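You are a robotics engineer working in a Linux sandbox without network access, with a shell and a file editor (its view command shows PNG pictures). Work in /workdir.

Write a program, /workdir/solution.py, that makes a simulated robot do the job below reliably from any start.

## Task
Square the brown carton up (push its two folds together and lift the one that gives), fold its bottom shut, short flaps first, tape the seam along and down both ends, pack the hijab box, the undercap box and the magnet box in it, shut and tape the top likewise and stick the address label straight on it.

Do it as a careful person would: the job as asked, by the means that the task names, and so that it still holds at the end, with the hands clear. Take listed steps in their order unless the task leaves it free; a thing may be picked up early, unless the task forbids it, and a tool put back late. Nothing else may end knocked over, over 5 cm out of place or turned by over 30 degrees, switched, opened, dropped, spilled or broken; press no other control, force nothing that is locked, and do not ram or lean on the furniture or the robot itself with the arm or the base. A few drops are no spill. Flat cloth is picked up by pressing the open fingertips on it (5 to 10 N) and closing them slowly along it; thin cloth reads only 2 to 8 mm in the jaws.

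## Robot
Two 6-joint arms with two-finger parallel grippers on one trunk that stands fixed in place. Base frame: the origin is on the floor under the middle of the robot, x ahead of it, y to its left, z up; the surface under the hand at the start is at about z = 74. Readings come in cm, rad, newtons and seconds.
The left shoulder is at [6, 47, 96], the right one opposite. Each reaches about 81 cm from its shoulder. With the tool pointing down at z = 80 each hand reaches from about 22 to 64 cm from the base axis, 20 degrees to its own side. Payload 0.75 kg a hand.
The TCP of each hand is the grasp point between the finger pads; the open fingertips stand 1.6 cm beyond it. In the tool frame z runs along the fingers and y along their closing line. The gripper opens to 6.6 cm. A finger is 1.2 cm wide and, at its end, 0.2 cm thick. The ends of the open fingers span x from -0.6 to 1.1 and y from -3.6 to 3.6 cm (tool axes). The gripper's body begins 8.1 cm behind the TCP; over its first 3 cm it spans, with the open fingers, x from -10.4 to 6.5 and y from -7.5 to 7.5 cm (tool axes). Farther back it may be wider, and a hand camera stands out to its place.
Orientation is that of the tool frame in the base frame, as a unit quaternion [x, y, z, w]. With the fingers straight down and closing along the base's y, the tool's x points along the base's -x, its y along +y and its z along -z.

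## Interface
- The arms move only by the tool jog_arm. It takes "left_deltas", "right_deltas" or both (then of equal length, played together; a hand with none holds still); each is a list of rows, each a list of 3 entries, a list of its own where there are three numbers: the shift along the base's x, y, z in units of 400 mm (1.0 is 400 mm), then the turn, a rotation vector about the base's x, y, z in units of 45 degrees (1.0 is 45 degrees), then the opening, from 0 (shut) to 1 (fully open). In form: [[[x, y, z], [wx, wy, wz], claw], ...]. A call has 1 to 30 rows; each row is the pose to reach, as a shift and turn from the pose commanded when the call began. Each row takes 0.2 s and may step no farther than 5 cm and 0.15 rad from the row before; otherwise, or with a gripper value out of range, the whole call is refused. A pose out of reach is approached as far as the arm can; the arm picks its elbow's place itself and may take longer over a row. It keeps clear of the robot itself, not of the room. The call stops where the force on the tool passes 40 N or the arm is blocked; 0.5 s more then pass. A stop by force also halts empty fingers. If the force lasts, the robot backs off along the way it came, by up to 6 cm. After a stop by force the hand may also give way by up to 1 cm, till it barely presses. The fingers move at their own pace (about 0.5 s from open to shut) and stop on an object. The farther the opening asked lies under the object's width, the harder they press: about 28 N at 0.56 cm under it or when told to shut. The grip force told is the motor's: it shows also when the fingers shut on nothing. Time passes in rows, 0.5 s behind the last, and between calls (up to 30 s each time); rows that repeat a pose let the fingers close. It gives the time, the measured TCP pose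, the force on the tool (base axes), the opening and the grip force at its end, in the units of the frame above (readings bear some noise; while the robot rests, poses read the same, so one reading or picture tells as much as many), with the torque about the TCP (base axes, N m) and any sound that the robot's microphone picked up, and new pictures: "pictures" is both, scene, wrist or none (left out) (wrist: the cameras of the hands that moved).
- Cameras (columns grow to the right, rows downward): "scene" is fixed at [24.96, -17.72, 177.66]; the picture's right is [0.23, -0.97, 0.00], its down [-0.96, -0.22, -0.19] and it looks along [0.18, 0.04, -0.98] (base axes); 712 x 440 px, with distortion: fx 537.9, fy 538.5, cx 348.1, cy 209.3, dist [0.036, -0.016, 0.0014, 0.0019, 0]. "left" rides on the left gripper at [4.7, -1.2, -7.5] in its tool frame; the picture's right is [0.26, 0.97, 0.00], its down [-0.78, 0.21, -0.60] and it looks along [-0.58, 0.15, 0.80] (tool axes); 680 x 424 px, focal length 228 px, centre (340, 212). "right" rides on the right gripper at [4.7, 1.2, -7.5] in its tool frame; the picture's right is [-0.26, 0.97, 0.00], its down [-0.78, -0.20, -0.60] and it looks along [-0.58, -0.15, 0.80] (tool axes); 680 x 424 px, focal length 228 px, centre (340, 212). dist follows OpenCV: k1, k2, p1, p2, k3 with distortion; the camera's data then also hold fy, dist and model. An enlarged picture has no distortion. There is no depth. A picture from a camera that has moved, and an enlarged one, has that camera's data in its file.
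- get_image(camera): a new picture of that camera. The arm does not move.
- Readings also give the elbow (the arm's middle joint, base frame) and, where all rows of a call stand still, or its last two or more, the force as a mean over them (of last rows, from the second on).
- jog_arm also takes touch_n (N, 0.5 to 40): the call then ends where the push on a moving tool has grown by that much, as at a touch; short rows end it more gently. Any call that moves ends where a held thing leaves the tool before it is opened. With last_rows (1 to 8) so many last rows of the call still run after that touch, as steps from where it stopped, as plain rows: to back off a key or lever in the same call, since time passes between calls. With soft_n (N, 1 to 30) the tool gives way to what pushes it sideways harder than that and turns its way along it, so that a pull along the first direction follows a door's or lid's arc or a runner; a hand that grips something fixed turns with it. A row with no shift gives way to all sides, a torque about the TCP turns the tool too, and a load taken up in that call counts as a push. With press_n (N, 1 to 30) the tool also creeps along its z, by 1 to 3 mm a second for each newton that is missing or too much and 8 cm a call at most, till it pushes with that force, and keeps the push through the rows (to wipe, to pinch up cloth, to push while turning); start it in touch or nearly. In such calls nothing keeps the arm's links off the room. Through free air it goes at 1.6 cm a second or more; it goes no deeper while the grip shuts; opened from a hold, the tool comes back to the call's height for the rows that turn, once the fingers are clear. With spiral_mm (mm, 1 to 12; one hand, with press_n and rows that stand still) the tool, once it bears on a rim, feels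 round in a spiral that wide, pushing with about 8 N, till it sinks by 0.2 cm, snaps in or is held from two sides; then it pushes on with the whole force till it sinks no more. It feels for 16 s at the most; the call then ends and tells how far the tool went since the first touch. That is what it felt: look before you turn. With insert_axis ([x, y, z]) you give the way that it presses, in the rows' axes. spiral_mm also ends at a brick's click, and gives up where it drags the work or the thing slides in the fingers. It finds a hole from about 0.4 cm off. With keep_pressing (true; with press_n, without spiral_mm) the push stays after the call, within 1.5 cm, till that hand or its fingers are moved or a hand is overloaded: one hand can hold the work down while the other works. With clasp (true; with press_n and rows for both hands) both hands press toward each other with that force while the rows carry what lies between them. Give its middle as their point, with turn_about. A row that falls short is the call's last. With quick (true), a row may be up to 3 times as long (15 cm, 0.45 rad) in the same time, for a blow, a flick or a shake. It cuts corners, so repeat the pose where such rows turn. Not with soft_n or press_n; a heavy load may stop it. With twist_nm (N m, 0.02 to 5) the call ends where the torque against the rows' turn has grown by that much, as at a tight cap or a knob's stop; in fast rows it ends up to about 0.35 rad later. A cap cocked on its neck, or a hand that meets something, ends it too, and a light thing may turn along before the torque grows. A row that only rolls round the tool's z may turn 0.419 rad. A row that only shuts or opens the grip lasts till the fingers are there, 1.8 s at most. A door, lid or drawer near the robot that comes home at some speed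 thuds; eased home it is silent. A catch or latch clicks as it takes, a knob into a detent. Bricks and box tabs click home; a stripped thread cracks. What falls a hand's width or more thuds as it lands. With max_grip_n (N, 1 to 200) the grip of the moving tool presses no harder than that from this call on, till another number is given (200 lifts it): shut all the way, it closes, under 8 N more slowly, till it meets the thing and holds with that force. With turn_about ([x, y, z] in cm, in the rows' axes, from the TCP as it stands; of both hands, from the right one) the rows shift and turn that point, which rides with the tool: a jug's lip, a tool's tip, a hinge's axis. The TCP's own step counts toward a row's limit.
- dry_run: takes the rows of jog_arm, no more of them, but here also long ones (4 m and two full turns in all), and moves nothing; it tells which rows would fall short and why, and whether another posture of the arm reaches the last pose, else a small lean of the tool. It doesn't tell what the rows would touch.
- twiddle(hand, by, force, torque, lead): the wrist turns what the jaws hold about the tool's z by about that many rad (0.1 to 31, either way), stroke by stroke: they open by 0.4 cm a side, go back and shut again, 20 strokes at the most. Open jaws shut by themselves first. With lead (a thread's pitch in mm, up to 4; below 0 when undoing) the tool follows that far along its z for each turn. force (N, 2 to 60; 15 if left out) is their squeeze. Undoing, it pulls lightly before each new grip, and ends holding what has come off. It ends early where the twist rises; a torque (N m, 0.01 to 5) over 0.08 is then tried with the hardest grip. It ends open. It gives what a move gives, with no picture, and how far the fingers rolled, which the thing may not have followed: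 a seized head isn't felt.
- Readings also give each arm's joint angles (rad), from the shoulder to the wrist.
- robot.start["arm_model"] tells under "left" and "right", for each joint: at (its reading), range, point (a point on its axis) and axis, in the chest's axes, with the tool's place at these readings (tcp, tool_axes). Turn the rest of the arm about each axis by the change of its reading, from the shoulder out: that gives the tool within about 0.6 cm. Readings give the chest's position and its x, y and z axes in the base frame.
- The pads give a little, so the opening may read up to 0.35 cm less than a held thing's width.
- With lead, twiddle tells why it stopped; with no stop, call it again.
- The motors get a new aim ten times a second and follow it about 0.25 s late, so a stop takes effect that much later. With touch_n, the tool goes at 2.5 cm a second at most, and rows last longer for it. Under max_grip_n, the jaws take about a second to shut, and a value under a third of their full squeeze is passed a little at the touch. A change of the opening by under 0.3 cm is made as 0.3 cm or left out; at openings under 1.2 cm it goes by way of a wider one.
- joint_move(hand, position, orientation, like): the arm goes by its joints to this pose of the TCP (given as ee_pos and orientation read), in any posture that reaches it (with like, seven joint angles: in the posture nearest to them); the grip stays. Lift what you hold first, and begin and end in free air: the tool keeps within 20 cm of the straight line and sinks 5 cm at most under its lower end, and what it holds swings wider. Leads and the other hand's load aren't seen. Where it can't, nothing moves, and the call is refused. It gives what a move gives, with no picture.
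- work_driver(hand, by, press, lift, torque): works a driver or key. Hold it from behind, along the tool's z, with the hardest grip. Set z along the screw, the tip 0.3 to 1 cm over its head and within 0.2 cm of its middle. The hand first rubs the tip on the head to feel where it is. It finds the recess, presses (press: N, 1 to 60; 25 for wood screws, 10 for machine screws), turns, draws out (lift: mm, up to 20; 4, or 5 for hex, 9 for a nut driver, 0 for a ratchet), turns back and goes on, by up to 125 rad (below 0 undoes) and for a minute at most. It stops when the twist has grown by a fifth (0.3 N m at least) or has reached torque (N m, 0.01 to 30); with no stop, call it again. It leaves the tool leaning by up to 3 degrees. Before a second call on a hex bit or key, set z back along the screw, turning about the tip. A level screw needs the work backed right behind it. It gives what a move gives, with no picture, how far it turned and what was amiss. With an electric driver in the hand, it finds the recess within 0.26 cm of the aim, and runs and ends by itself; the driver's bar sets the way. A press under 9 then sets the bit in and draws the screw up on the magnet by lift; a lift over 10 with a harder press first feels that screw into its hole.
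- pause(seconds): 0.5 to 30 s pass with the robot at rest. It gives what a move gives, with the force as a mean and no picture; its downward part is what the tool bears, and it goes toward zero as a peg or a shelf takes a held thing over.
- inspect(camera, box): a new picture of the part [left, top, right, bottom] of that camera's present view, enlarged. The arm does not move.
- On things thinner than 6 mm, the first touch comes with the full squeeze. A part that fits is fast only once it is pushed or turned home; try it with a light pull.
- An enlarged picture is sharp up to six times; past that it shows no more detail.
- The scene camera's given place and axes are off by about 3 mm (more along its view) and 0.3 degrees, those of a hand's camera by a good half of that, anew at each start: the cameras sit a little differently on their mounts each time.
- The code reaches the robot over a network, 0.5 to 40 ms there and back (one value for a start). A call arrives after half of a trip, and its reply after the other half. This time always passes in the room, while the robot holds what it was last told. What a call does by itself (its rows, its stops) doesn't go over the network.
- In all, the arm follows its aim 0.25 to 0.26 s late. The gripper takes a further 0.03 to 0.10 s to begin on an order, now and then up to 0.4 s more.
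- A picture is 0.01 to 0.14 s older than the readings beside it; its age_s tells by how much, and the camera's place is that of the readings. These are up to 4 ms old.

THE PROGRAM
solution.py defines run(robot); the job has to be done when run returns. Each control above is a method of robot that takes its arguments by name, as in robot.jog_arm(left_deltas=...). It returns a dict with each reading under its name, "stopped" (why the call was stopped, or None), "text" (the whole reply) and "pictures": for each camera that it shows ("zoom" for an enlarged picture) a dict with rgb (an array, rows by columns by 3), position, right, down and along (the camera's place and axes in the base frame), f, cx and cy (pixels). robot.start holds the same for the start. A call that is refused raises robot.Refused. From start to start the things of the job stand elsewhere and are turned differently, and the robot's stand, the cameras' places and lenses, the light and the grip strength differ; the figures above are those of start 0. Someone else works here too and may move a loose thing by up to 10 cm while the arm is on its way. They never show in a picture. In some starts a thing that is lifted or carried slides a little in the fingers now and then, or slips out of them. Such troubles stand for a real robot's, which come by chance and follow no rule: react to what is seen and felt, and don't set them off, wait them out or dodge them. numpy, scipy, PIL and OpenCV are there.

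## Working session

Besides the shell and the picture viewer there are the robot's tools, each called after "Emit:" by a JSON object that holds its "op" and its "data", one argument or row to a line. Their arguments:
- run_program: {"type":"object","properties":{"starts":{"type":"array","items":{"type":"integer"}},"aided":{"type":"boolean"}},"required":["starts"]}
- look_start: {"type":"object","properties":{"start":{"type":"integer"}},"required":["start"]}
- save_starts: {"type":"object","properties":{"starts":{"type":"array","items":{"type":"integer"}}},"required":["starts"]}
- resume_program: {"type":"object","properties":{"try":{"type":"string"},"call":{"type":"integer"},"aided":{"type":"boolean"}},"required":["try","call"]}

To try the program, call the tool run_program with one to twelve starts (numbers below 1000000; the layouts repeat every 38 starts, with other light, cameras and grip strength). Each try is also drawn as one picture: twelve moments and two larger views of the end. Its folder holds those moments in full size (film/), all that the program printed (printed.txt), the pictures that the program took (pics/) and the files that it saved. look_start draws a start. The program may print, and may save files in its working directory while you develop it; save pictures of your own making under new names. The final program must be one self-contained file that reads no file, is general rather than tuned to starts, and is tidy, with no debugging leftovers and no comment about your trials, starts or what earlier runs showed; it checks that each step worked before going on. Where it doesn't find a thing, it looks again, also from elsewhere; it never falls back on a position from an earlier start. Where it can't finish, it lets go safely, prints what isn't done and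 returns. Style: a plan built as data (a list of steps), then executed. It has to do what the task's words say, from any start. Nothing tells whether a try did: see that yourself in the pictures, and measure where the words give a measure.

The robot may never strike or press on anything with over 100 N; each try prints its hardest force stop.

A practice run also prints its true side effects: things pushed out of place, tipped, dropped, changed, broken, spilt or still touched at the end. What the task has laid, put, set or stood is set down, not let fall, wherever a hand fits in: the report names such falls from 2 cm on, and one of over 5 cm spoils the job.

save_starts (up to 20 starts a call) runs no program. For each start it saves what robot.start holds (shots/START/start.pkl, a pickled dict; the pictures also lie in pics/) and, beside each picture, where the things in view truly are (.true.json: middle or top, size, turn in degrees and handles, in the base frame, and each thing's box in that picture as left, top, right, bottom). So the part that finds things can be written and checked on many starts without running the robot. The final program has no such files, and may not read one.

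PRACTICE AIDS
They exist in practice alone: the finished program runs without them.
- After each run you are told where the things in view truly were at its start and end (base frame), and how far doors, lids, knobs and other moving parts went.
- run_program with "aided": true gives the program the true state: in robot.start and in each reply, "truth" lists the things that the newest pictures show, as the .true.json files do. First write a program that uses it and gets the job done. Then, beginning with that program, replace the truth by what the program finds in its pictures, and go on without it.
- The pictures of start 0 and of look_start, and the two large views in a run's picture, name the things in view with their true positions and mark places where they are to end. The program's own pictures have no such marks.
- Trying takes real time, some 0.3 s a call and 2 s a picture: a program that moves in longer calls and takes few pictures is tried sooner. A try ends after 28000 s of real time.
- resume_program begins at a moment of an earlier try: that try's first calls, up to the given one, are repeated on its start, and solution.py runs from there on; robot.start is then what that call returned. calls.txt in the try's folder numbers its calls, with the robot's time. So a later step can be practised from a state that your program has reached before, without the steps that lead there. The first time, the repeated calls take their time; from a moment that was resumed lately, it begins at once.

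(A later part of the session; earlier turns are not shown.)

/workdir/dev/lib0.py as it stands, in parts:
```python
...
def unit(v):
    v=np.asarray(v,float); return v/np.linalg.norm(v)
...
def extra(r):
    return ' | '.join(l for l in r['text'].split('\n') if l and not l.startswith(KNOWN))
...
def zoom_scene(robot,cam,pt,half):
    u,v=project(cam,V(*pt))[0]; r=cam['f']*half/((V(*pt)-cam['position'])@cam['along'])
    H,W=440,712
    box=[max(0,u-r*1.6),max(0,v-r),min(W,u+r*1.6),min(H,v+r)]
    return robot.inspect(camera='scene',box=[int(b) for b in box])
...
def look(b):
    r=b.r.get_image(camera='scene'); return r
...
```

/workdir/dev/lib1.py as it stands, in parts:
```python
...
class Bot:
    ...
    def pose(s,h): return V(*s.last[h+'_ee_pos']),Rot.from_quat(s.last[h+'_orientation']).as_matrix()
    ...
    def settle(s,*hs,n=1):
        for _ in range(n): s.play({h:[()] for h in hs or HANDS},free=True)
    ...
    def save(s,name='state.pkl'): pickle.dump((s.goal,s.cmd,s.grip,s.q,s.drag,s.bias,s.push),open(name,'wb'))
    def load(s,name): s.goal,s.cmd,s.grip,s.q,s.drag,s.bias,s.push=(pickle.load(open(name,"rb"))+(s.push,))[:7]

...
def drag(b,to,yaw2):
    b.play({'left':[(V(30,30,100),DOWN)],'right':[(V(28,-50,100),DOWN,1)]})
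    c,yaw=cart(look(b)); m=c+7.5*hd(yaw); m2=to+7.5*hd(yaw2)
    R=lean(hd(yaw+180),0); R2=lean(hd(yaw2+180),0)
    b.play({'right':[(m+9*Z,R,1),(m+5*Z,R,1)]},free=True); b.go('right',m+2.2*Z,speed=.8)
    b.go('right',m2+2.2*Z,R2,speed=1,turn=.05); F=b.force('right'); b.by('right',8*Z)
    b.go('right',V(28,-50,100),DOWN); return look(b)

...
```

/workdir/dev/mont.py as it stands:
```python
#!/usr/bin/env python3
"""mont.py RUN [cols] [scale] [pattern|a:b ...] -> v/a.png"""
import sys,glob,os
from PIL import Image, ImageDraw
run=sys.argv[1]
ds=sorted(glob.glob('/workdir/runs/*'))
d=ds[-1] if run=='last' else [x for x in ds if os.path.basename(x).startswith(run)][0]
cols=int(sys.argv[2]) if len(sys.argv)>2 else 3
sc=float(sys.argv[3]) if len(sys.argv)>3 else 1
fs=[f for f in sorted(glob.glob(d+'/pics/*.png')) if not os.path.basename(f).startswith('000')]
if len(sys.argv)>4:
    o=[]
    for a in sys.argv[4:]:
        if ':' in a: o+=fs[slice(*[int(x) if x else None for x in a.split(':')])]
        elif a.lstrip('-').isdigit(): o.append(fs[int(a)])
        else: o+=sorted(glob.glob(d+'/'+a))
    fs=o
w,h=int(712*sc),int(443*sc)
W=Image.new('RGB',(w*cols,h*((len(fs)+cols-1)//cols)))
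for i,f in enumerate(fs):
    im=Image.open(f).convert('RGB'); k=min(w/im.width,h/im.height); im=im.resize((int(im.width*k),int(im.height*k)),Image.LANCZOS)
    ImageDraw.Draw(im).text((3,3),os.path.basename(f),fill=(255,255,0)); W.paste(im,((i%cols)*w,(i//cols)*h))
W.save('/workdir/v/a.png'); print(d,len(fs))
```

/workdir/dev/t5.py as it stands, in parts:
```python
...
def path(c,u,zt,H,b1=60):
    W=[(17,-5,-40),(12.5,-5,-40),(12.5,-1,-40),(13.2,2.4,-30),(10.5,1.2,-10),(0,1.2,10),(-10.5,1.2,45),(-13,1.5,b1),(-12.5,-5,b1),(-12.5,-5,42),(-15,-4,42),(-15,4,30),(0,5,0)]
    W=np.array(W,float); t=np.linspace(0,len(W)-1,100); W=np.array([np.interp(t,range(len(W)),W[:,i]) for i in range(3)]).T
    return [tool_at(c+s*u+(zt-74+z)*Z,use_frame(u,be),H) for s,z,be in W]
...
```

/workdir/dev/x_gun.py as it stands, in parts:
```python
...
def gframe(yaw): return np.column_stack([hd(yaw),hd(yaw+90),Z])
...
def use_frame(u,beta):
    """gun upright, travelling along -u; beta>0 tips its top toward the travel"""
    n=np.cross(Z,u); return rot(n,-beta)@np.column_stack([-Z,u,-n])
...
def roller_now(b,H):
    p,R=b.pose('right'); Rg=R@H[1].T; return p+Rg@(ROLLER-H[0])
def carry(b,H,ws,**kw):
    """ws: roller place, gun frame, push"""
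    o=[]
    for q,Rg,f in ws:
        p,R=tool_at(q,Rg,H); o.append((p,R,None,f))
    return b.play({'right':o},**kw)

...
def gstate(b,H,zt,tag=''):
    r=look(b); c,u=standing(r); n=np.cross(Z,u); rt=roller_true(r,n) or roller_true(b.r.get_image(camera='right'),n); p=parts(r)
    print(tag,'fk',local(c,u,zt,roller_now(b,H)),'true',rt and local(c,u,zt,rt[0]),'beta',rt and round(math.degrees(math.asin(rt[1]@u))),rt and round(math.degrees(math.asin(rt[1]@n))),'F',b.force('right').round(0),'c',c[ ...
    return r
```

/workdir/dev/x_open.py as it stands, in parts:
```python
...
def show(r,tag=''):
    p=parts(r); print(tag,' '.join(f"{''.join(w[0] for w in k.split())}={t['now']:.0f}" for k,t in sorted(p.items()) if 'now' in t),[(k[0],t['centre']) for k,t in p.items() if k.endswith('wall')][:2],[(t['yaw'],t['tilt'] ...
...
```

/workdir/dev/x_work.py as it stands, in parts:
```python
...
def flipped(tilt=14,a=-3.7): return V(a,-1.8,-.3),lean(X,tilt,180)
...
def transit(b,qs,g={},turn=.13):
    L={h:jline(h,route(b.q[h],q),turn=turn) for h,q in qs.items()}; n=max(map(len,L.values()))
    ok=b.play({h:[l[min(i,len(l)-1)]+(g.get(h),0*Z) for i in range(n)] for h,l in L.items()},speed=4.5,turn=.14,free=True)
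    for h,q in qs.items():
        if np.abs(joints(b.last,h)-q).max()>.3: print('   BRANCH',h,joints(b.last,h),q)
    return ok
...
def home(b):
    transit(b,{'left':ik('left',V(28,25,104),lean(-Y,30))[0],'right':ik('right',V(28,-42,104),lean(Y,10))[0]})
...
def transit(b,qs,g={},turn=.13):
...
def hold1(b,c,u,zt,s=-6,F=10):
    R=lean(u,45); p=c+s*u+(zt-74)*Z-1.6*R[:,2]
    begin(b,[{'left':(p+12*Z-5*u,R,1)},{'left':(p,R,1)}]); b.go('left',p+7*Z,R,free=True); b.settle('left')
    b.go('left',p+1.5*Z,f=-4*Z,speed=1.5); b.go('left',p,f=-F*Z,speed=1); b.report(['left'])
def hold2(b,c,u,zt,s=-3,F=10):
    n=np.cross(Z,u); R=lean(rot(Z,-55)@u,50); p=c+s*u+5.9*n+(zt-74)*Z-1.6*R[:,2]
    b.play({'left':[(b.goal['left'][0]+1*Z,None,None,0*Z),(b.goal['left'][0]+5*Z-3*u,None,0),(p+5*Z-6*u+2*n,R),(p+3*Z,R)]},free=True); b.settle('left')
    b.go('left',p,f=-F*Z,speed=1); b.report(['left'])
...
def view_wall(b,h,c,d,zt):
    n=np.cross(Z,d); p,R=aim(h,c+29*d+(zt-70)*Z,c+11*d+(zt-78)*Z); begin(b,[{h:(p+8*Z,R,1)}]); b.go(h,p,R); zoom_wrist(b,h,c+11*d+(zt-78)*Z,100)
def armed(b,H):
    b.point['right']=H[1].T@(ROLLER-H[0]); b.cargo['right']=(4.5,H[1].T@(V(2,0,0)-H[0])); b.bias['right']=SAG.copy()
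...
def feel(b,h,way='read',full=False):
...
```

```bash
cd /workdir; cat > dev/x_tape.py <<'E'
from x_work import *
class Gun:
    def __init__(s,b,H,c,u,zt,off):
        s.b,s.H,s.c,s.u,s.zt,s.off=b,H,c,u,zt,off.copy(); s.n=np.cross(Z,u); s.M=np.array([u,s.n,Z]); s.zero=np.zeros(3)
    def W(s,x,z,be,fu=0,fz=0): return (s.c+(s.zt-74)*Z+(V(x,0,z)-s.off)@s.M,use_frame(s.u,be),fu*s.u+fz*Z)
    def at(s): return s.M@(roller_now(s.b,s.H)-s.c-(s.zt-74)*Z)+s.off
    def F(s): return s.M@feel(s.b,'right','defl')-s.zero
    def give(s,d):
        b=s.b; J=jac('right',b.q['right']); r=b.goal['right'][1]@b.point['right']; A=J[:3]+np.cross(J[3:].T,r).T; d=d@s.M
        return d@(A/STIFF)@A.T@d
    def mv(s,*ws,tag='',**kw):
        ok=carry(s.b,s.H,[s.W(*w) for w in ws],speed=1.2,turn=.06,**kw)
        print(tag,tuple(round(float(x),1) for x in ws[-1]),'at',s.at().round(1),'F',s.F().round(1),extra(s.b.last)); return ok
    def press(s,x,z,be,fu,fz,tol=1.2,tries=3,tag=''):
        """go there and trim the push"""
        f=V(fu,0,fz); d=unit(f)
        for k in range(tries):
            s.mv((x,z,be,fu,fz),tag=tag); e=np.linalg.norm(f)+s.F()@d
            s.off-=np.clip(.8*e*s.give(d),-1.2,1.2)*d
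            s.b.trim['right'][:3]-=.5*s.at()[1]*s.n
            if abs(e)<tol: break
    def true(s,tag=''): gstate(s.b,s.H,s.zt,tag)
    def zoom(s): r=look(s.b); zoom_scene(s.b.r,r['pictures']['scene'],s.c+(s.zt-74)*Z,12)
E
cat > solution.py <<'E'
import sys; sys.path.insert(0,'/workdir/dev')
from x_tape import *
def run(robot):
    robot.start.update(robot.pause(seconds=.5))
    b=Bot(robot); b.load('/workdir/runs/056_start22/state.pkl'); zt=91.85; H=flipped(7,-3.4); armed(b,H)
    c,u=V(40.1,-9.6,74),hd(-53.5); g=Gun(b,H,c,u,zt,V(1.6,.6,-.5))
    hold1(b,c,u,zt,-7.5,12)
    g.mv((16,-5,-45)); b.settle('right',n=2); g.mv((13.5,-5,-45))
    g.press(12.5,-5,-45,-6,0); g.press(12.5,-2.5,-45,-6,0); g.press(12.5,-1,-45,-6,0); g.true()
    g.mv((13.5,-1,-45),(13.5,3,-35),(8.5,3,0)); g.true(); print(g.off)
    g.press(8.5,1.2,0,0,-7); g.true(); g.press(6,1.2,5,0,-7); g.press(4,1.2,10,0,-7); g.zoom()
    g.mv((4,1.2,10),(4,3,10)); hold2(b,c,u,zt); g.mv((0,3,30)); g.zoom()
    g.press(0,1.2,45,0,-7); g.true(); g.press(-2,1.2,50,0,-7); g.press(-4,1.2,55,0,-7); g.zoom()
    g.press(-6,1.2,60,0,-7);  g.press(-8,1.2,60,0,-7); g.true(); g.zoom()
    b.save(); pickle.dump(g.off,open('off.pkl','wb'))
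E
```

```text
(no output)
```

Emit:
{"op": "resume_program", "data": {
  "try": "056_start22",
  "call": 119,
  "aided": true
}}

```text
start 22: the program ran to its end; ended at 283 s after 46 calls; force stops 0; side effects: swap carton back bottom is still touched; swap gun is still touched; picture: runs/059_start22/film.png
truly, at the start (base frame, cm): brown carton middle [38.6, -7.2, 74.2], turned -85.0 degrees; hijab box middle [48.9, 30.0, 75.9], turned -92.0 degrees; brown carton inside top [34.2, -7.5, 81.8], turned -85.0 degrees; undercap box middle [47.6, 11.6, 75.7], turned 17.0 degrees; magnet box middle [34.1, 22.8, 75.3], turned -104.0 degrees; address label middle [60.0, 24.3, 81.5], turned -60.0 degrees; rung bracket middle [38.3, 40.5, 76.1], turned -90.0 degrees; brown carton left bottom flap middle [29.9, -4.4, 74.8], turned to 0.0 degrees (shut 90.0, open 0.0); brown carton front bottom flap middle [29.8, -7.9, 74.2], turned to 0.0 degrees (shut 90.0, open 0.0); rung bracket middle [44.1, 40.5, 76.1], turned -86.0 degrees; brown carton left wall middle [38.4, -3.7, 74.8], turned to 2.0 degrees (shut 90.0, open 0.0); rung bracket middle [32.5, 40.5, 76.1], turned -94.0 degrees; rung bracket middle [49.9, 40.5, 76.1], turned -94.0 degrees; brown carton back bottom flap middle [31.0, -22.8, 75.1], turned to 0.0 degrees (shut 90.0, open 0.0); brown carton back wall middle [39.9, -22.1, 75.1], turned to 178.0 degrees (shut 90.0, open 0.0); rung middle [46.5, 45.7, 75.9], turned 0.0 degrees
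truly, at the end (base frame, cm): brown carton middle [34.1, -14.1, 86.6], turned -54.0 degrees; hijab box middle [48.9, 30.0, 75.9], turned -92.0 degrees; brown carton inside top [40.3, -9.5, 91.1], turned -54.0 degrees; undercap box middle [47.6, 11.6, 75.7], turned 17.0 degrees; magnet box middle [34.1, 22.8, 75.3], turned -104.0 degrees; address label middle [60.0, 24.3, 81.5], turned -60.0 degrees; brown carton back bottom flap middle [43.1, -6.8, 91.7], turned to 90.6 degrees (shut 90.0, open 0.0); red tape gun middle [29.3, 6.7, 102.2], turned -52.0 degrees; brown carton back wall middle [46.1, -4.5, 86.6], turned to 87.9 degrees (shut 90.0, open 0.0); brown carton left bottom flap middle [35.8, -3.3, 90.8], turned to 98.2 degrees (shut 90.0, open 0.0); brown carton front bottom flap middle [37.2, -11.8, 91.7], turned to 90.4 degrees (shut 90.0, open 0.0); brown carton left wall middle [33.5, -0.3, 86.6], turned to 92.1 degrees (shut 90.0, open 0.0); brown carton right bottom flap middle [44.4, -15.3, 91.0], turned to 95.1 degrees (shut 90.0, open 0.0); brown carton back top flap middle [46.1, -4.6, 77.8], turned to 1.2 degrees (shut 90.0, open 0.0); brown carton right wall middle [46.8, -18.3, 86.6], turned to 92.1 degrees (shut 90.0, open 0.0); brown carton left top flap middle [33.5, -0.4, 78.1], turned to 1.2 degrees (shut 90.0, open 0.0)
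truly, parts that move: brown carton left bottom flap turns from 90 (shut) to 0 (open) degrees: 0 at the start, 0 to 100.2 on the way, 98.2 at the end; brown carton front bottom flap turns from 90 (shut) to 0 (open) degrees: 0 at the start, 0 to 90.5 on the way, 90.4 at the end; brown carton left wall turns from 90 (shut) to 0 (open) degrees: 2 at the start, 2 to 92.4 on the way, 92.1 at the end; brown carton back bottom flap turns from 90 (shut) to 0 (open) degrees: 0 at the start, 0 to 90.6 on the way, 90.6 at the end; brown carton back wall turns from 90 (shut) to 0 (open) degrees: 178 at the start, 87.6 to 178 on the way, 87.9 at the end; brown carton right wall turns from 90 (shut) to 0 (open) degrees: 92.4 at the start, 92.1 to 92.4 on the way, 92.1 at the end; brown carton right bottom flap turns from 90 (shut) to 0 (open) degrees: 95.2 at the start, 95.1 to 95.2 on the way, 95.1 at the end; brown carton left top flap turns from 90 (shut) to 0 (open) degrees: 1.3 at the start, 1.2 to 1.3 on the way, 1.2 at the end
   posture left [ 1.1  0.1  1.7 -0.2  0.6  0.3] m0.83 w0.31 s16
t=246 l p=[35.2 -2.5 93.6] e=[-0.3 -0.2 -0.6] eR=[-0.  1.  0.] F=[-2.  2. 25.] op=6.59 
 (16.0, -5.0, -45.0) at [15.8  0.5 -4.9] F [-0.4  2.3 -0. ] 
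 (13.5, -5.0, -45.0) at [13.9  0.  -5. ] F [-0.5  3.3 -0.5] 
 (12.5, -5.0, -45.0, -6.0, 0.0) at [12.2 -0.5 -5. ] F [ 5.2 -0.3  0.8] heard: rip
 (12.5, -2.5, -45.0, -6.0, 0.0) at [12.4 -0.3 -3.1] F [ 5.   1.  -0.8] heard: rip
 (12.5, -1.0, -45.0, -6.0, 0.0) at [12.7  0.1 -1.5] F [ 5.4  1.3 -0.8] heard: rip
 fk [10.2 -1.  -1. ] true [12.3 -0.5 -2. ] beta -39 1 F [  4.  -6. -16.] c [40.2 -9.6] -52 [90, 85, 0] heard: rip
 (8.5, 3.0, 0.0) at [9.1 0.  3.1] F [-1.1 10.9 -9.1] 
 fk [ 6.3 -0.9  3.6] true [ 7.6 -0.7  2.9] beta 4 -1 F [  4.   3. -12.] c [40.2 -9.6] -52 [90, 85, 0] 
[ 2.73  0.6  -0.5 ]
 (8.5, 1.2, 0.0, 0.0, -7.0) at [ 9.4 -0.1  1.2] F [-0.3  5.6  1. ] heard: snap, rip
 (8.5, 1.2, 0.0, 0.0, -7.0) at [9.5 0.4 2.3] F [0.1 3.6 4.5] 
 (8.5, 1.2, 0.0, 0.0, -7.0) at [9.5 0.5 2.9] F [0.5 0.  9. ] 
 fk [ 6.7 -0.5  1.6] true [ 7.7 -1.4  1.1] beta 4 -3 F [ 3.  3. 20.] c [40.3 -9.6] -52 [91, 90, 1] 
 (6.0, 1.2, 5.0, 0.0, -7.0) at [8.  0.2 2.4] F [ 1.3 -0.3  9.1] heard: rip
 (6.0, 1.2, 5.0, 0.0, -7.0) at [ 7.4 -0.6  2. ] F [ 1.4 -7.7 11.6] 
 (6.0, 1.2, 5.0, 0.0, -7.0) at [ 6.9 -0.9  1. ] F [-0.   2.8  0.9] 
 (4.0, 1.2, 10.0, 0.0, -7.0) at [6.1 0.5 2.1] F [ 2.1 -8.6 11.9] heard: rip
 (4.0, 1.2, 10.0, 0.0, -7.0) at [ 5.  -0.2  1.2] F [0.3 3.1 2.5] heard: rip
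 (4.0, 1.2, 10.0, 0.0, -7.0) at [4.7 0.3 2.1] F [ 0.4 -8.4 14.3] 
 (4.0, 3.0, 10.0) at [4.8 0.2 3.3] F [-1.1  6.7  0.9] 
t=274 l p=[43.7 -1.7 92.4] e=[-0.3 -0.8  0.4] eR=[-3.  3.  1.] F=[ 9. -6. 17.] op=0.0 
 (0.0, 3.0, 30.0) at [0.9 0.6 4. ] F [-0.7  2.3  1.5] 
 (0.0, 1.2, 45.0, 0.0, -7.0) at [ 0.1 -0.5  0.8] F [ 0.  -2.5  6.4] 
 fk [-2.4 -1.3  1.5] true [-1.9 -0.8  1.1] beta 47 -2 F [-2. -9.  3.] c [40.1 -9.3] -54 [90, 90, 1] 
 (-2.0, 1.2, 50.0, 0.0, -7.0) at [-0.8 -0.4  0.8] F [ 1.7 -2.2  5.9] heard: rip
 (-4.0, 1.2, 55.0, 0.0, -7.0) at [-2.8 -0.1  0.8] F [ 1.6 -2.4  6.1] heard: rip
 (-6.0, 1.2, 60.0, 0.0, -7.0) at [-4.9  0.   0.7] F [ 1.7 -1.9  5.9] heard: rip
 (-8.0, 1.2, 60.0, 0.0, -7.0) at [-6.7  0.1  0.9] F [ 1.7 -1.9  6.4] heard: rip
 fk [-9.5 -0.7 -0.3] true [-7.8  1.2  1. ] beta 71 2 F [  0. -14.   5.] c [40.3 -9.5] -54 [91, 90, 1] heard: rip
```

```bash
cd /workdir; python3 dev/mont.py last 2 .9 'pics/*zoom.png'; cat $(ls -d runs/* | tail -1)/printed.txt | cut -c1-200
```

```text
/workdir/runs/059_start22 4
   posture left [ 1.1  0.1  1.7 -0.2  0.6  0.3] m0.83 w0.31 s16
t=246 l p=[35.2 -2.5 93.6] e=[-0.3 -0.2 -0.6] eR=[-0.  1.  0.] F=[-2.  2. 25.] op=6.59 
 (16.0, -5.0, -45.0) at [15.8  0.5 -4.9] F [-0.4  2.3 -0. ] 
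 (13.5, -5.0, -45.0) at [13.9  0.  -5. ] F [-0.5  3.3 -0.5] 
 (12.5, -5.0, -45.0, -6.0, 0.0) at [12.2 -0.5 -5. ] F [ 5.2 -0.3  0.8] heard: rip
 (12.5, -2.5, -45.0, -6.0, 0.0) at [12.4 -0.3 -3.1] F [ 5.   1.  -0.8] heard: rip
 (12.5, -1.0, -45.0, -6.0, 0.0) at [12.7  0.1 -1.5] F [ 5.4  1.3 -0.8] heard: rip
 fk [10.2 -1.  -1. ] true [12.3 -0.5 -2. ] beta -39 1 F [  4.  -6. -16.] c [40.2 -9.6] -52 [90, 85, 0] heard: rip
 (8.5, 3.0, 0.0) at [9.1 0.  3.1] F [-1.1 10.9 -9.1] 
 fk [ 6.3 -0.9  3.6] true [ 7.6 -0.7  2.9] beta 4 -1 F [  4.   3. -12.] c [40.2 -9.6] -52 [90, 85, 0] 
[ 2.73  0.6  -0.5 ]
 (8.5, 1.2, 0.0, 0.0, -7.0) at [ 9.4 -0.1  1.2] F [-0.3  5.6  1. ] heard: snap, rip
 (8.5, 1.2, 0.0, 0.0, -7.0) at [9.5 0.4 2.3] F [0.1 3.6 4.5] 
 (8.5, 1.2, 0.0, 0.0, -7.0) at [9.5 0.5 2.9] F [0.5 0.  9. ] 
 fk [ 6.7 -0.5  1.6] true [ 7.7 -1.4  1.1] beta 4 -3 F [ 3.  3. 20.] c [40.3 -9.6] -52 [91, 90, 1] 
 (6.0, 1.2, 5.0, 0.0, -7.0) at [8.  0.2 2.4] F [ 1.3 -0.3  9.1] heard: rip
 (6.0, 1.2, 5.0, 0.0, -7.0) at [ 7.4 -0.6  2. ] F [ 1.4 -7.7 11.6] 
 (6.0, 1.2, 5.0, 0.0, -7.0) at [ 6.9 -0.9  1. ] F [-0.   2.8  0.9] 
 (4.0, 1.2, 10.0, 0.0, -7.0) at [6.1 0.5 2.1] F [ 2.1 -8.6 11.9] heard: rip
 (4.0, 1.2, 10.0, 0.0, -7.0) at [ 5.  -0.2  1.2] F [0.3 3.1 2.5] heard: rip
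 (4.0, 1.2, 10.0, 0.0, -7.0) at [4.7 0.3 2.1] F [ 0.4 -8.4 14.3] 
 (4.0, 3.0, 10.0) at [4.8 0.2 3.3] F [-1.1  6.7  0.9] 
t=274 l p=[43.7 -1.7 92.4] e=[-0.3 -0.8  0.4] eR=[-3.  3.  1.] F=[ 9. -6. 17.] op=0.0 
 (0.0, 3.0, 30.0) at [0.9 0.6 4. ] F [-0.7  2.3  1.5] 
 (0.0, 1.2, 45.0, 0.0, -7.0) at [ 0.1 -0.5  0.8] F [ 0.  -2.5  6.4] 
 fk [-2.4 -1.3  1.5] true [-1.9 -0.8  1.1] beta 47 -2 F [-2. -9.  3.] c [40.1 -9.3] -54 [90, 90, 1] 
 (-2.0, 1.2, 50.0, 0.0, -7.0) at [-0.8 -0.4  0.8] F [ 1.7 -2.2  5.9] heard: rip
 (-4.0, 1.2, 55.0, 0.0, -7.0) at [-2.8 -0.1  0.8] F [ 1.6 -2.4  6.1] heard: rip
 (-6.0, 1.2, 60.0, 0.0, -7.0) at [-4.9  0.   0.7] F [ 1.7 -1.9  5.9] heard: rip
 (-8.0, 1.2, 60.0, 0.0, -7.0) at [-6.7  0.1  0.9] F [ 1.7 -1.9  6.4] heard: rip
 fk [-9.5 -0.7 -0.3] true [-7.8  1.2  1. ] beta 71 2 F [  0. -14.   5.] c [40.3 -9.5] -54 [91, 90, 1] heard: rip
```

View /workdir/v/a.png

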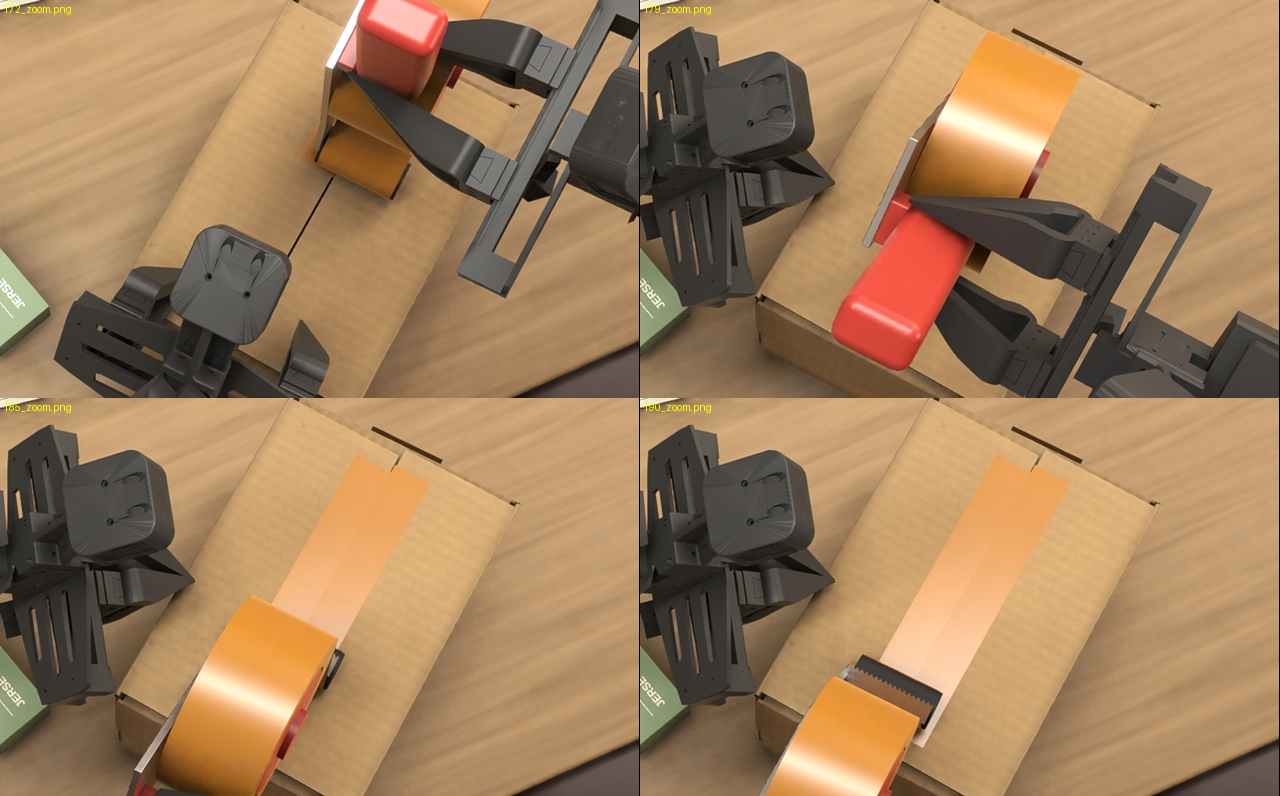

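```bash
cd /workdir; cat >> dev/x_tape.py <<'E'

def feel(b,h,none=None):
    q=b.qm(h); J=jac(h,q); R=b.pose(h)[1]; W,at=b.cargo[h]
    tau=STIFF*(q-ik(h,*b.cmd[h],q)[0]+SAG+DRAG*b.drag[h])+J.T@np.r_[W*Z,np.cross(R@at,W*Z)]
    A=(J[:3]+np.cross(J[3:].T,R@b.point[h]).T).T/SIG[:,None]; tau=tau/SIG
    if none is not None: A=np.vstack([A,none/1.5]); tau=np.r_[tau,0]
    return np.linalg.lstsq(A,tau,rcond=None)[0]
class Gun(Gun):
    def F(s): return s.M@feel(s.b,'right',s.n)-s.zero
    def to(s,p,be,f,tag=''):
        s.p=p; s.be=be; return s.mv((p[0],p[2],be,f[0],f[2]),tag=tag)
    def lay(s,p,be,nrm,F=6,tries=3,tag='',tol=1.3):
        for k in range(tries):
            s.to(p,be,-F*nrm,tag); e=F-s.F()@nrm
            s.off+=np.clip(.8*e*s.give(nrm),-1.5,1.5)*nrm
            s.b.trim['right'][:3]-=.5*s.at()[1]*s.n
            if abs(e)<tol: break
    def corner(s,t,nrm,F=6):
        ref=s.at()@nrm; p=s.p
        for k in range(12):
            p=p+.6*t; s.to(p,s.be,-F*nrm,'corner')
            if ref-s.at()@nrm>1.0 and s.F()@nrm<2.8: break
        return s.at()*V(1,0,1)
def run_tape(g,bn=-25,bf=63):
    b=g.b; U=X; W_=Z
    g.mv((16,-5,bn)); b.settle('right',n=2); g.mv((13.5,-5,bn))
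    for z in(-5,-3.5,-2): g.lay(V(12.5,0,z),bn,U,tag='near')
    p=g.corner(Z,U); g.true()
    g.off+=p-V(10,0,1.2); g.lay(V(9.8,0,1.2),bn,Z,tag='land'); g.true()
    for x,be in((8,-15),(5.5,0),(3,10)): g.lay(V(x,0,1.2),be,Z,tries=2,tag='top')
    hold2(b,g.c,g.u,g.zt)
    for x,be in((0,25),(-3,40),(-6,55),(-8.5,bf)): g.lay(V(x,0,1.2),be,Z,tries=2,tag='top')
    g.true(); p=g.corner(-U,Z); g.true()
    g.off+=p-V(-12.5,0,-1.3); g.lay(V(-12.5,0,-1.5),bf,-U,tag='far'); g.true()
    for z in(-3.3,-5): g.lay(V(-12.5,0,z),bf,-U,tag='far')
    g.true()
    for be in(52,44,36,28):
        g.lay(V(-12.5,0,-5),be,-U,tries=1,tag='cut')
        if 'snap' in b.last['text']: break
    g.true(); g.mv((-12.5,-5,be),(-15,-5,be),(-15,4,35))
E
sed -i 's/g.off+=p-V/g.off-=p-V/' dev/x_tape.py
cat > solution.py <<'E'
import sys; sys.path.insert(0,'/workdir/dev')
from x_tape import *
def run(robot):
    robot.start.update(robot.pause(seconds=.5))
    b=Bot(robot); b.load('/workdir/runs/056_start22/state.pkl'); zt=91.85; H=flipped(7,-3.4); armed(b,H)
    c,u=V(40.1,-9.6,74),hd(-53.5); g=Gun(b,H,c,u,zt,V(1.6,.6,-.5))
    hold1(b,c,u,zt,-7.5,12)
    run_tape(g); g.zoom()
    b.save()
E
```

```text
(no output)
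```

Emit:
{"op": "resume_program", "data": {
  "try": "056_start22",
  "call": 119,
  "aided": true
}}

```text
start 22: the program ran to its end; ended at 292 s after 52 calls; force stops 0; side effects: swap carton back bottom is still touched; swap gun is still touched; picture: runs/060_start22/film.png
truly, at the start (base frame, cm): brown carton middle [38.6, -7.2, 74.2], turned -85.0 degrees; hijab box middle [48.9, 30.0, 75.9], turned -92.0 degrees; brown carton inside top [34.2, -7.5, 81.8], turned -85.0 degrees; undercap box middle [47.6, 11.6, 75.7], turned 17.0 degrees; magnet box middle [34.1, 22.8, 75.3], turned -104.0 degrees; address label middle [60.0, 24.3, 81.5], turned -60.0 degrees; rung bracket middle [38.3, 40.5, 76.1], turned -90.0 degrees; brown carton left bottom flap middle [29.9, -4.4, 74.8], turned to 0.0 degrees (shut 90.0, open 0.0); brown carton front bottom flap middle [29.8, -7.9, 74.2], turned to 0.0 degrees (shut 90.0, open 0.0); rung bracket middle [44.1, 40.5, 76.1], turned -86.0 degrees; brown carton left wall middle [38.4, -3.7, 74.8], turned to 2.0 degrees (shut 90.0, open 0.0); rung bracket middle [32.5, 40.5, 76.1], turned -94.0 degrees; rung bracket middle [49.9, 40.5, 76.1], turned -94.0 degrees; brown carton back bottom flap middle [31.0, -22.8, 75.1], turned to 0.0 degrees (shut 90.0, open 0.0); brown carton back wall middle [39.9, -22.1, 75.1], turned to 178.0 degrees (shut 90.0, open 0.0); rung middle [46.5, 45.7, 75.9], turned 0.0 degrees
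truly, at the end (base frame, cm): brown carton middle [34.2, -14.1, 86.6], turned -53.0 degrees; hijab box middle [48.9, 30.0, 75.9], turned -92.0 degrees; brown carton inside top [40.3, -9.5, 91.1], turned -53.0 degrees; undercap box middle [47.6, 11.6, 75.7], turned 17.0 degrees; magnet box middle [34.1, 22.8, 75.3], turned -104.0 degrees; address label middle [60.0, 24.3, 81.5], turned -60.0 degrees; brown carton back bottom flap middle [43.1, -6.8, 91.7], turned to 90.4 degrees (shut 90.0, open 0.0); red tape gun middle [27.8, 5.6, 109.2], turned -51.0 degrees; brown carton back wall middle [46.2, -4.5, 86.6], turned to 87.9 degrees (shut 90.0, open 0.0); brown carton left bottom flap middle [35.9, -3.3, 90.9], turned to 96.1 degrees (shut 90.0, open 0.0); brown carton front bottom flap middle [37.3, -11.8, 91.7], turned to 90.4 degrees (shut 90.0, open 0.0); brown carton left wall middle [33.5, -0.3, 86.6], turned to 92.1 degrees (shut 90.0, open 0.0); brown carton right bottom flap middle [44.5, -15.3, 91.0], turned to 95.1 degrees (shut 90.0, open 0.0); brown carton back top flap middle [46.1, -4.6, 77.8], turned to 1.4 degrees (shut 90.0, open 0.0); brown carton right wall middle [46.9, -18.3, 86.6], turned to 92.1 degrees (shut 90.0, open 0.0); brown carton left top flap middle [33.6, -0.4, 78.1], turned to 1.2 degrees (shut 90.0, open 0.0)
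truly, parts that move: brown carton left bottom flap turns from 90 (shut) to 0 (open) degrees: 0 at the start, 0 to 96.1 on the way, 96.1 at the end; brown carton front bottom flap turns from 90 (shut) to 0 (open) degrees: 0 at the start, 0 to 90.5 on the way, 90.4 at the end; brown carton left wall turns from 90 (shut) to 0 (open) degrees: 2 at the start, 2 to 92.4 on the way, 92.1 at the end; brown carton back bottom flap turns from 90 (shut) to 0 (open) degrees: 0 at the start, 0 to 90.5 on the way, 90.4 at the end; brown carton back wall turns from 90 (shut) to 0 (open) degrees: 178 at the start, 87.6 to 178 on the way, 87.9 at the end; brown carton right wall turns from 90 (shut) to 0 (open) degrees: 92.4 at the start, 92.1 to 92.4 on the way, 92.1 at the end; brown carton right bottom flap turns from 90 (shut) to 0 (open) degrees: 95.2 at the start, 95.1 to 95.2 on the way, 95.1 at the end; brown carton left top flap turns from 90 (shut) to 0 (open) degrees: 1.3 at the start, 1.2 to 1.3 on the way, 1.2 at the end
8.8 0.2 2.3] beta -24 2 F [  3.   2. -12.] c [40.2 -9.6] -52 [90, 85, 1] 
land (9.8, 1.2, -25.0, -0.0, -6.0) at [11.1 -1.  -0.3] F [-0.  -4.2  4.7] 
land (9.8, 1.2, -25.0, -0.0, -6.0) at [11.  -0.5 -0.3] F [ 0.3 -1.6  4.5] heard: rip
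land (9.8, 1.2, -25.0, -0.0, -6.0) at [10.8 -0.1  0.2] F [ 0.6 -2.6  6.2] 
 fk [ 6.8 -1.1  1.7] true [ 8.2 -0.5  1.2] beta -21 1 F [ 1. -1.  9.] c [40.3 -9.6] -52 [90, 90, 1] 
top (8.0, 1.2, -15.0, -0.0, -6.0) at [9.3 0.  0.2] F [0.  2.5 2.2] heard: rip
top (8.0, 1.2, -15.0, -0.0, -6.0) at [8.7 0.4 1.4] F [-0.2 -0.5  5.4] 
top (5.5, 1.2, 0.0, -0.0, -6.0) at [6.9 0.3 1.6] F [ 0.9 -0.2  5.4] heard: rip
top (3.0, 1.2, 10.0, -0.0, -6.0) at [4.5 0.5 1.6] F [ 0.7 -0.3  6.8] heard: rip
t=273 l p=[43.8 -1.9 92.4] e=[-0.4 -0.6  0.5] eR=[-3.  3.  1.] F=[ 8. -7. 19.] op=0.0 
top (0.0, 1.2, 25.0, -0.0, -6.0) at [ 1.4 -0.3  1.4] F [ 1.4 -2.9  6.1] heard: rip
top (-3.0, 1.2, 40.0, -0.0, -6.0) at [-1.8 -0.4  1.2] F [ 0.9 -2.3  6.3] heard: rip
top (-6.0, 1.2, 55.0, -0.0, -6.0) at [-5.  -0.3  1. ] F [ 0.9 -2.   5.8] heard: rip
top (-8.5, 1.2, 63.0, -0.0, -6.0) at [-7.4 -0.2  0.8] F [ 1.1 -1.6  5.4] heard: rip
 fk [-11.3  -1.1   1. ] true [-10.4   0.    1.1] beta 68 0 F [  2. -14.   4.] c [40.3 -9.5] -54 [90, 90, 1] heard: rip
corner (-9.1, 1.2, 63.0, -0.0, -6.0) at [-7.9  0.   0.9] F [ 1.6 -1.7  5.4] 
corner (-9.7, 1.2, 63.0, -0.0, -6.0) at [-8.8 -0.1  0.8] F [ 1.2 -2.2  5.5] 
corner (-10.3, 1.2, 63.0, -0.0, -6.0) at [-10.4  -0.6  -1.8] F [-0.8  1.6  1.4] 
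 fk [-14.4  -1.4  -1.9] true [-13.7  -0.5  -2.1] beta 61 -2 F [  0. -17.  -2.] c [40.3 -9.5] -54 [90, 90, 1] 
far (-12.5, -1.5, 63.0, 6.0, 0.0) at [-11.4   1.1  -0.1] F [-5.8  0.4  0.9] heard: rip
 fk [-13.3   0.3  -0.7] true [-12.9   0.4  -1.4] beta 67 0 F [-4.  5.  1.] c [40.3 -9.5] -54 [90, 90, 1] heard: rip
far (-12.5, -3.3, 63.0, 6.0, 0.0) at [-11.3   0.7  -1.4] F [-5.9  0.6  1.3] heard: rip
far (-12.5, -5.0, 63.0, 6.0, 0.0) at [-11.2   0.3  -3.2] F [-5.8  0.6  1.1] 
 fk [-12.9  -0.5  -3.8] true [-12.9  -0.6  -5.2] beta 65 -1 F [-4.  7.  3.] c [40.3 -9.5] -54 [90, 90, 1] 
cut (-12.5, -5.0, 52.0, 6.0, 0.0) at [-10.9   0.4  -3.6] F [-5.4  0.1  1.7] 
cut (-12.5, -5.0, 44.0, 6.0, 0.0) at [-10.3   0.5  -3.5] F [-4.7  0.4  1.8] 
cut (-12.5, -5.0, 36.0, 6.0, 0.0) at [-10.8   0.1  -3.3] F [-5.6 -1.3  4. ] heard: snap
 fk [-11.2  -0.7  -3.9] true [-13.3  -0.5  -5.8] beta 34 1 F [-5. 21. -8.] c [40.3 -9.5] -53 [90, 90, 1] heard: snap
 (-15.0, 4.0, 35.0) at [-14.   -0.3   4.9] F [-1.1  1.2  2.5]
```

```bash
cd /workdir; python3 dev/mont.py last 2 .9 -1 -3 -5 -7; head -25 $(ls -d runs/* | tail -1)/printed.txt | cut -c1-200
```

```text
/workdir/runs/060_start22 4
   posture left [ 1.1  0.1  1.7 -0.2  0.6  0.3] m0.83 w0.31 s16
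t=246 l p=[35.2 -2.5 93.6] e=[-0.3 -0.2 -0.6] eR=[-0.  0.  0.] F=[-1.  1. 23.] op=6.59 
 (16.0, -5.0, -25.0) at [15.6  0.3 -5.1] F [-0.4  3.5 -0.7] 
 (13.5, -5.0, -25.0) at [13.9  0.2 -4.9] F [-0.1  1.5  0.2] 
near (12.5, -5.0, -25.0, -6.0, -0.0) at [12.1  0.1 -4.5] F [4.8 0.9 0.7] heard: rip
near (12.5, -3.5, -25.0, -6.0, -0.0) at [12.3  0.1 -3.4] F [5.1 1.5 0.1] heard: rip
near (12.5, -2.0, -25.0, -6.0, -0.0) at [12.5  0.1 -1.7] F [5.3 0.6 0.5] 
corner (12.5, -1.4, -25.0, -6.0, -0.0) at [12.5  0.1 -1.1] F [5.3 1.3 0.2] heard: rip
corner (12.5, -0.8, -25.0, -6.0, -0.0) at [12.5  0.2 -0.6] F [ 5.2  3.4 -0.8] 
corner (12.5, -0.2, -25.0, -6.0, -0.0) at [12.4  0.2  0. ] F [ 5.1  3.8 -1. ] 
corner (12.5, 0.4, -25.0, -6.0, -0.0) at [11.9  0.2  1.4] F [4.9 0.5 1.5] 
corner (12.5, 1.0, -25.0, -6.0, -0.0) at [11.9  0.2  1.5] F [4.5 2.  0. ] 
corner (12.5, 1.6, -25.0, -6.0, -0.0) at [9.2 0.2 3.3] F [ 0.7 -0.9  1.8] 
 fk [ 6.  -0.7  3.8] true [8.8 0.2 2.3] beta -24 2 F [  3.   2. -12.] c [40.2 -9.6] -52 [90, 85, 1] 
land (9.8, 1.2, -25.0, -0.0, -6.0) at [11.1 -1.  -0.3] F [-0.  -4.2  4.7] 
land (9.8, 1.2, -25.0, -0.0, -6.0) at [11.  -0.5 -0.3] F [ 0.3 -1.6  4.5] heard: rip
land (9.8, 1.2, -25.0, -0.0, -6.0) at [10.8 -0.1  0.2] F [ 0.6 -2.6  6.2] 
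 fk [ 6.8 -1.1  1.7] true [ 8.2 -0.5  1.2] beta -21 1 F [ 1. -1.  9.] c [40.3 -9.6] -52 [90, 90, 1] 
top (8.0, 1.2, -15.0, -0.0, -6.0) at [9.3 0.  0.2] F [0.  2.5 2.2] heard: rip
top (8.0, 1.2, -15.0, -0.0, -6.0) at [8.7 0.4 1.4] F [-0.2 -0.5  5.4] 
top (5.5, 1.2, 0.0, -0.0, -6.0) at [6.9 0.3 1.6] F [ 0.9 -0.2  5.4] heard: rip
top (3.0, 1.2, 10.0, -0.0, -6.0) at [4.5 0.5 1.6] F [ 0.7 -0.3  6.8] heard: rip
t=273 l p=[43.8 -1.9 92.4] e=[-0.4 -0.6  0.5] eR=[-3.  3.  1.] F=[ 8. -7. 19.] op=0.0 
top (0.0, 1.2, 25.0, -0.0, -6.0) at [ 1.4 -0.3  1.4] F [ 1.4 -2.9  6.1] heard: rip
top (-3.0, 1.2, 40.0, -0.0, -6.0) at [-1.8 -0.4  1.2] F [ 0.9 -2.3  6.3] heard: rip
```

View /workdir/v/a.png

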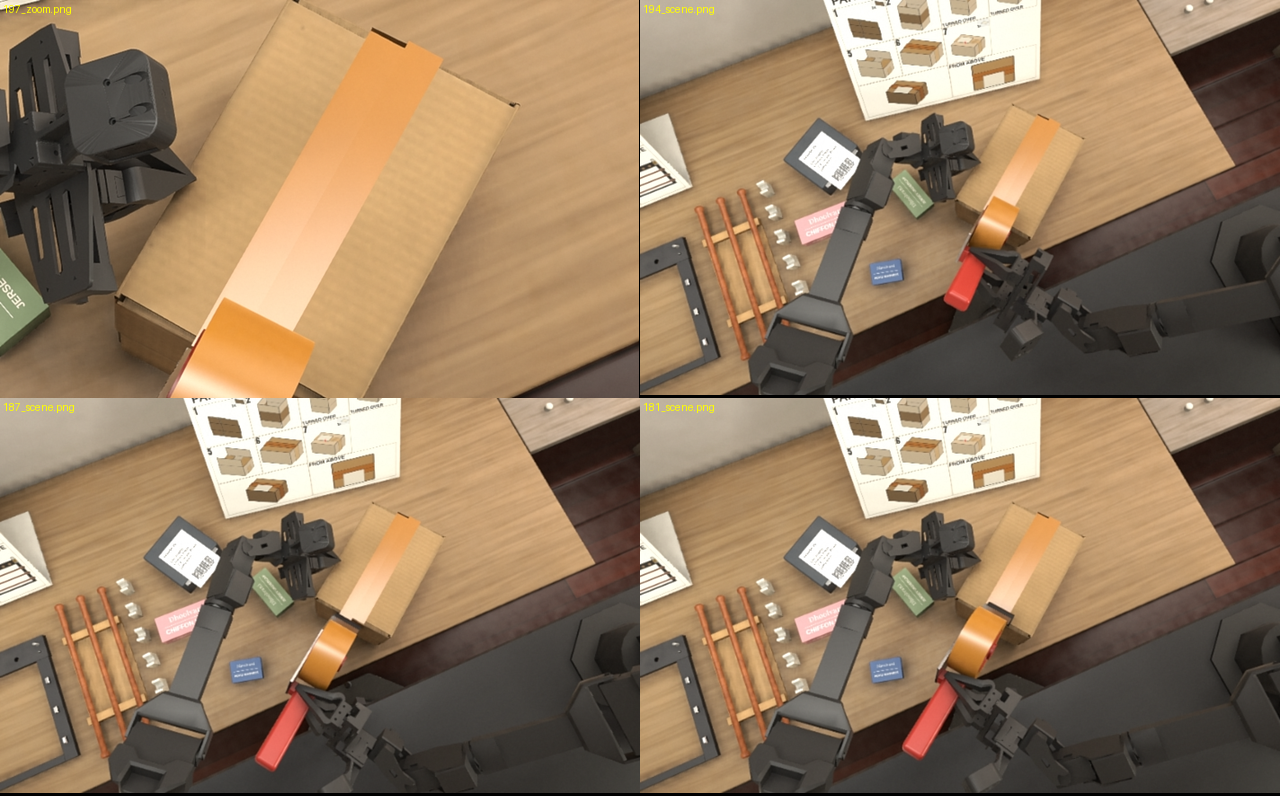

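```bash
cd /workdir; cat >> dev/x_tape.py <<'E'
def put_gun(b,G,yaw,H):
    Rg=gframe(yaw); p=G+Rg@H[0]; R=Rg@H[1]
    b.trim['right'][:]=0
    transit(b,{'right':ik('right',p+20*Z-6*X,R)[0]}); b.go('right',p+4*Z,R,free=True); b.settle('right'); print(gun(look(b)))
    b.point['right']=b.cargo['right'][1]
    for k in range(8):
        b.go('right',p+(3-.7*k)*Z,speed=.7); F=feel(b,'right'); print(k,F.round(1),b.err('right').round(1))
        if F[2]>3: break
    print(gun(look(b))); b.cargo['right']=(0,O); b.point['right']=O
    b.go('right',*b.pose('right'),.8,hold=2); b.by('right',-8*R[:,2]); b.by('right',12*Z); print(gun(look(b)))
E
cat > solution.py <<'E'
import sys; sys.path.insert(0,'/workdir/dev')
from x_tape import *
def run(robot):
    robot.start.update(robot.pause(seconds=.5))
    b=Bot(robot); b.load('/workdir/runs/060_start22/state.pkl'); zt=91.85; H=flipped(7,-3.4); armed(b,H)
    c,u=V(40.3,-9.6,74),hd(-53.5)
    b.go('left',b.goal['left'][0]+1*Z,f=O); b.by('left',6*Z-3*u); b.by('right',4*Z)
    put_gun(b,V(59.9,-46.1,76.9),10,H)
    home(b); view_wall(b,'left',c,-u,zt); view_wall(b,'right',c,u,zt); home(b); show(look(b))
    b.save()
E
tail -3 runs/060_start22/calls.txt
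```

```text
169 292.3 s jog_arm
170 292.3 s get_image
171 292.3 s inspect
```

Emit:
{"op": "resume_program", "data": {
  "try": "060_start22",
  "call": 171,
  "aided": true
}}

```text
start 22: the program ran to its end; ended at 335 s after 27 calls; force stops 0; side effects: none; picture: runs/061_start22/film.png
truly, at the start (base frame, cm): brown carton middle [38.6, -7.2, 74.2], turned -85.0 degrees; hijab box middle [48.9, 30.0, 75.9], turned -92.0 degrees; brown carton inside top [34.2, -7.5, 81.8], turned -85.0 degrees; undercap box middle [47.6, 11.6, 75.7], turned 17.0 degrees; magnet box middle [34.1, 22.8, 75.3], turned -104.0 degrees; address label middle [60.0, 24.3, 81.5], turned -60.0 degrees; rung bracket middle [38.3, 40.5, 76.1], turned -90.0 degrees; brown carton left bottom flap middle [29.9, -4.4, 74.8], turned to 0.0 degrees (shut 90.0, open 0.0); brown carton front bottom flap middle [29.8, -7.9, 74.2], turned to 0.0 degrees (shut 90.0, open 0.0); rung bracket middle [44.1, 40.5, 76.1], turned -86.0 degrees; brown carton left wall middle [38.4, -3.7, 74.8], turned to 2.0 degrees (shut 90.0, open 0.0); rung bracket middle [32.5, 40.5, 76.1], turned -94.0 degrees; rung bracket middle [49.9, 40.5, 76.1], turned -94.0 degrees; brown carton back bottom flap middle [31.0, -22.8, 75.1], turned to 0.0 degrees (shut 90.0, open 0.0); brown carton back wall middle [39.9, -22.1, 75.1], turned to 178.0 degrees (shut 90.0, open 0.0); rung middle [46.5, 45.7, 75.9], turned 0.0 degrees
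truly, at the end (base frame, cm): brown carton middle [33.9, -14.2, 86.6], turned -53.0 degrees; hijab box middle [48.9, 30.0, 75.9], turned -92.0 degrees; brown carton inside top [40.1, -9.6, 91.1], turned -53.0 degrees; undercap box middle [47.6, 11.6, 75.7], turned 17.0 degrees; magnet box middle [34.1, 22.8, 75.3], turned -104.0 degrees; address label middle [60.0, 24.3, 81.5], turned -60.0 degrees; brown carton left wall middle [33.2, -0.4, 86.6], turned to 92.1 degrees (shut 90.0, open 0.0); brown carton left bottom flap middle [35.6, -3.3, 90.9], turned to 96.1 degrees (shut 90.0, open 0.0); rung bracket middle [32.5, 40.5, 76.1], turned -94.0 degrees; brown carton front bottom flap middle [37.0, -11.9, 91.7], turned to 90.4 degrees (shut 90.0, open 0.0); brown carton right bottom flap middle [44.2, -15.3, 91.0], turned to 95.1 degrees (shut 90.0, open 0.0); rung bracket middle [38.3, 40.5, 76.1], turned -90.0 degrees; brown carton right wall middle [46.6, -18.3, 86.6], turned to 92.1 degrees (shut 90.0, open 0.0); rung bracket middle [44.1, 40.5, 76.1], turned -86.0 degrees; brown carton left top flap middle [33.3, -0.4, 78.2], turned to 1.2 degrees (shut 90.0, open 0.0); brown carton back bottom flap middle [42.8, -6.8, 91.7], turned to 90.4 degrees (shut 90.0, open 0.0)
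truly, parts that move: brown carton left bottom flap turns from 90 (shut) to 0 (open) degrees: 0 at the start, 0 to 96.1 on the way, 96.1 at the end; brown carton front bottom flap turns from 90 (shut) to 0 (open) degrees: 0 at the start, 0 to 90.5 on the way, 90.4 at the end; brown carton left wall turns from 90 (shut) to 0 (open) degrees: 2 at the start, 2 to 92.4 on the way, 92.1 at the end; brown carton back bottom flap turns from 90 (shut) to 0 (open) degrees: 0 at the start, 0 to 90.5 on the way, 90.4 at the end; brown carton back wall turns from 90 (shut) to 0 (open) degrees: 178 at the start, 87.6 to 178 on the way, 87.9 at the end; brown carton right wall turns from 90 (shut) to 0 (open) degrees: 92.4 at the start, 92.1 to 92.4 on the way, 92.1 at the end; brown carton right bottom flap turns from 90 (shut) to 0 (open) degrees: 95.2 at the start, 95.1 to 95.2 on the way, 95.1 at the end; brown carton left top flap turns from 90 (shut) to 0 (open) degrees: 1.3 at the start, 1.2 to 1.3 on the way, 1.2 at the end
([60.1, -46.1, 79.9], 12.0, 12, [[51.5, -49.6, 81.8]])
0 [ 1.1 -0.2  4.1] [-0.1 -0.1 -0.5]
([60.0, -46.0, 79.7], 11.0, 11, [[51.4, -49.5, 81.5]])
([59.7, -45.9, 76.9], 9.0, 0, [[50.7, -49.0, 76.9]])
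   posture left [ 1.1  0.   1.8 -0.1  0.8 -0. ] m1.19 w0.78 s19
   posture right [ 0.2  0.7  0.8  0.5  1.8 -2.1] m0.36 w1.83 s3
 bbf=90 bw=88 fbf=90 ftf=1 lbf=96 ltf=1 lw=92 rbf=95 rw=92 [('f', [33.9, -14.2, 86.6]), ('l', [33.2, -0.4, 86.6])] [(-53.0, 90)]
```

```bash
cd /workdir; python3 dev/mont.py last 2 1 'pics/*zoom.png' -1
```

```text
/workdir/runs/061_start22 4
```

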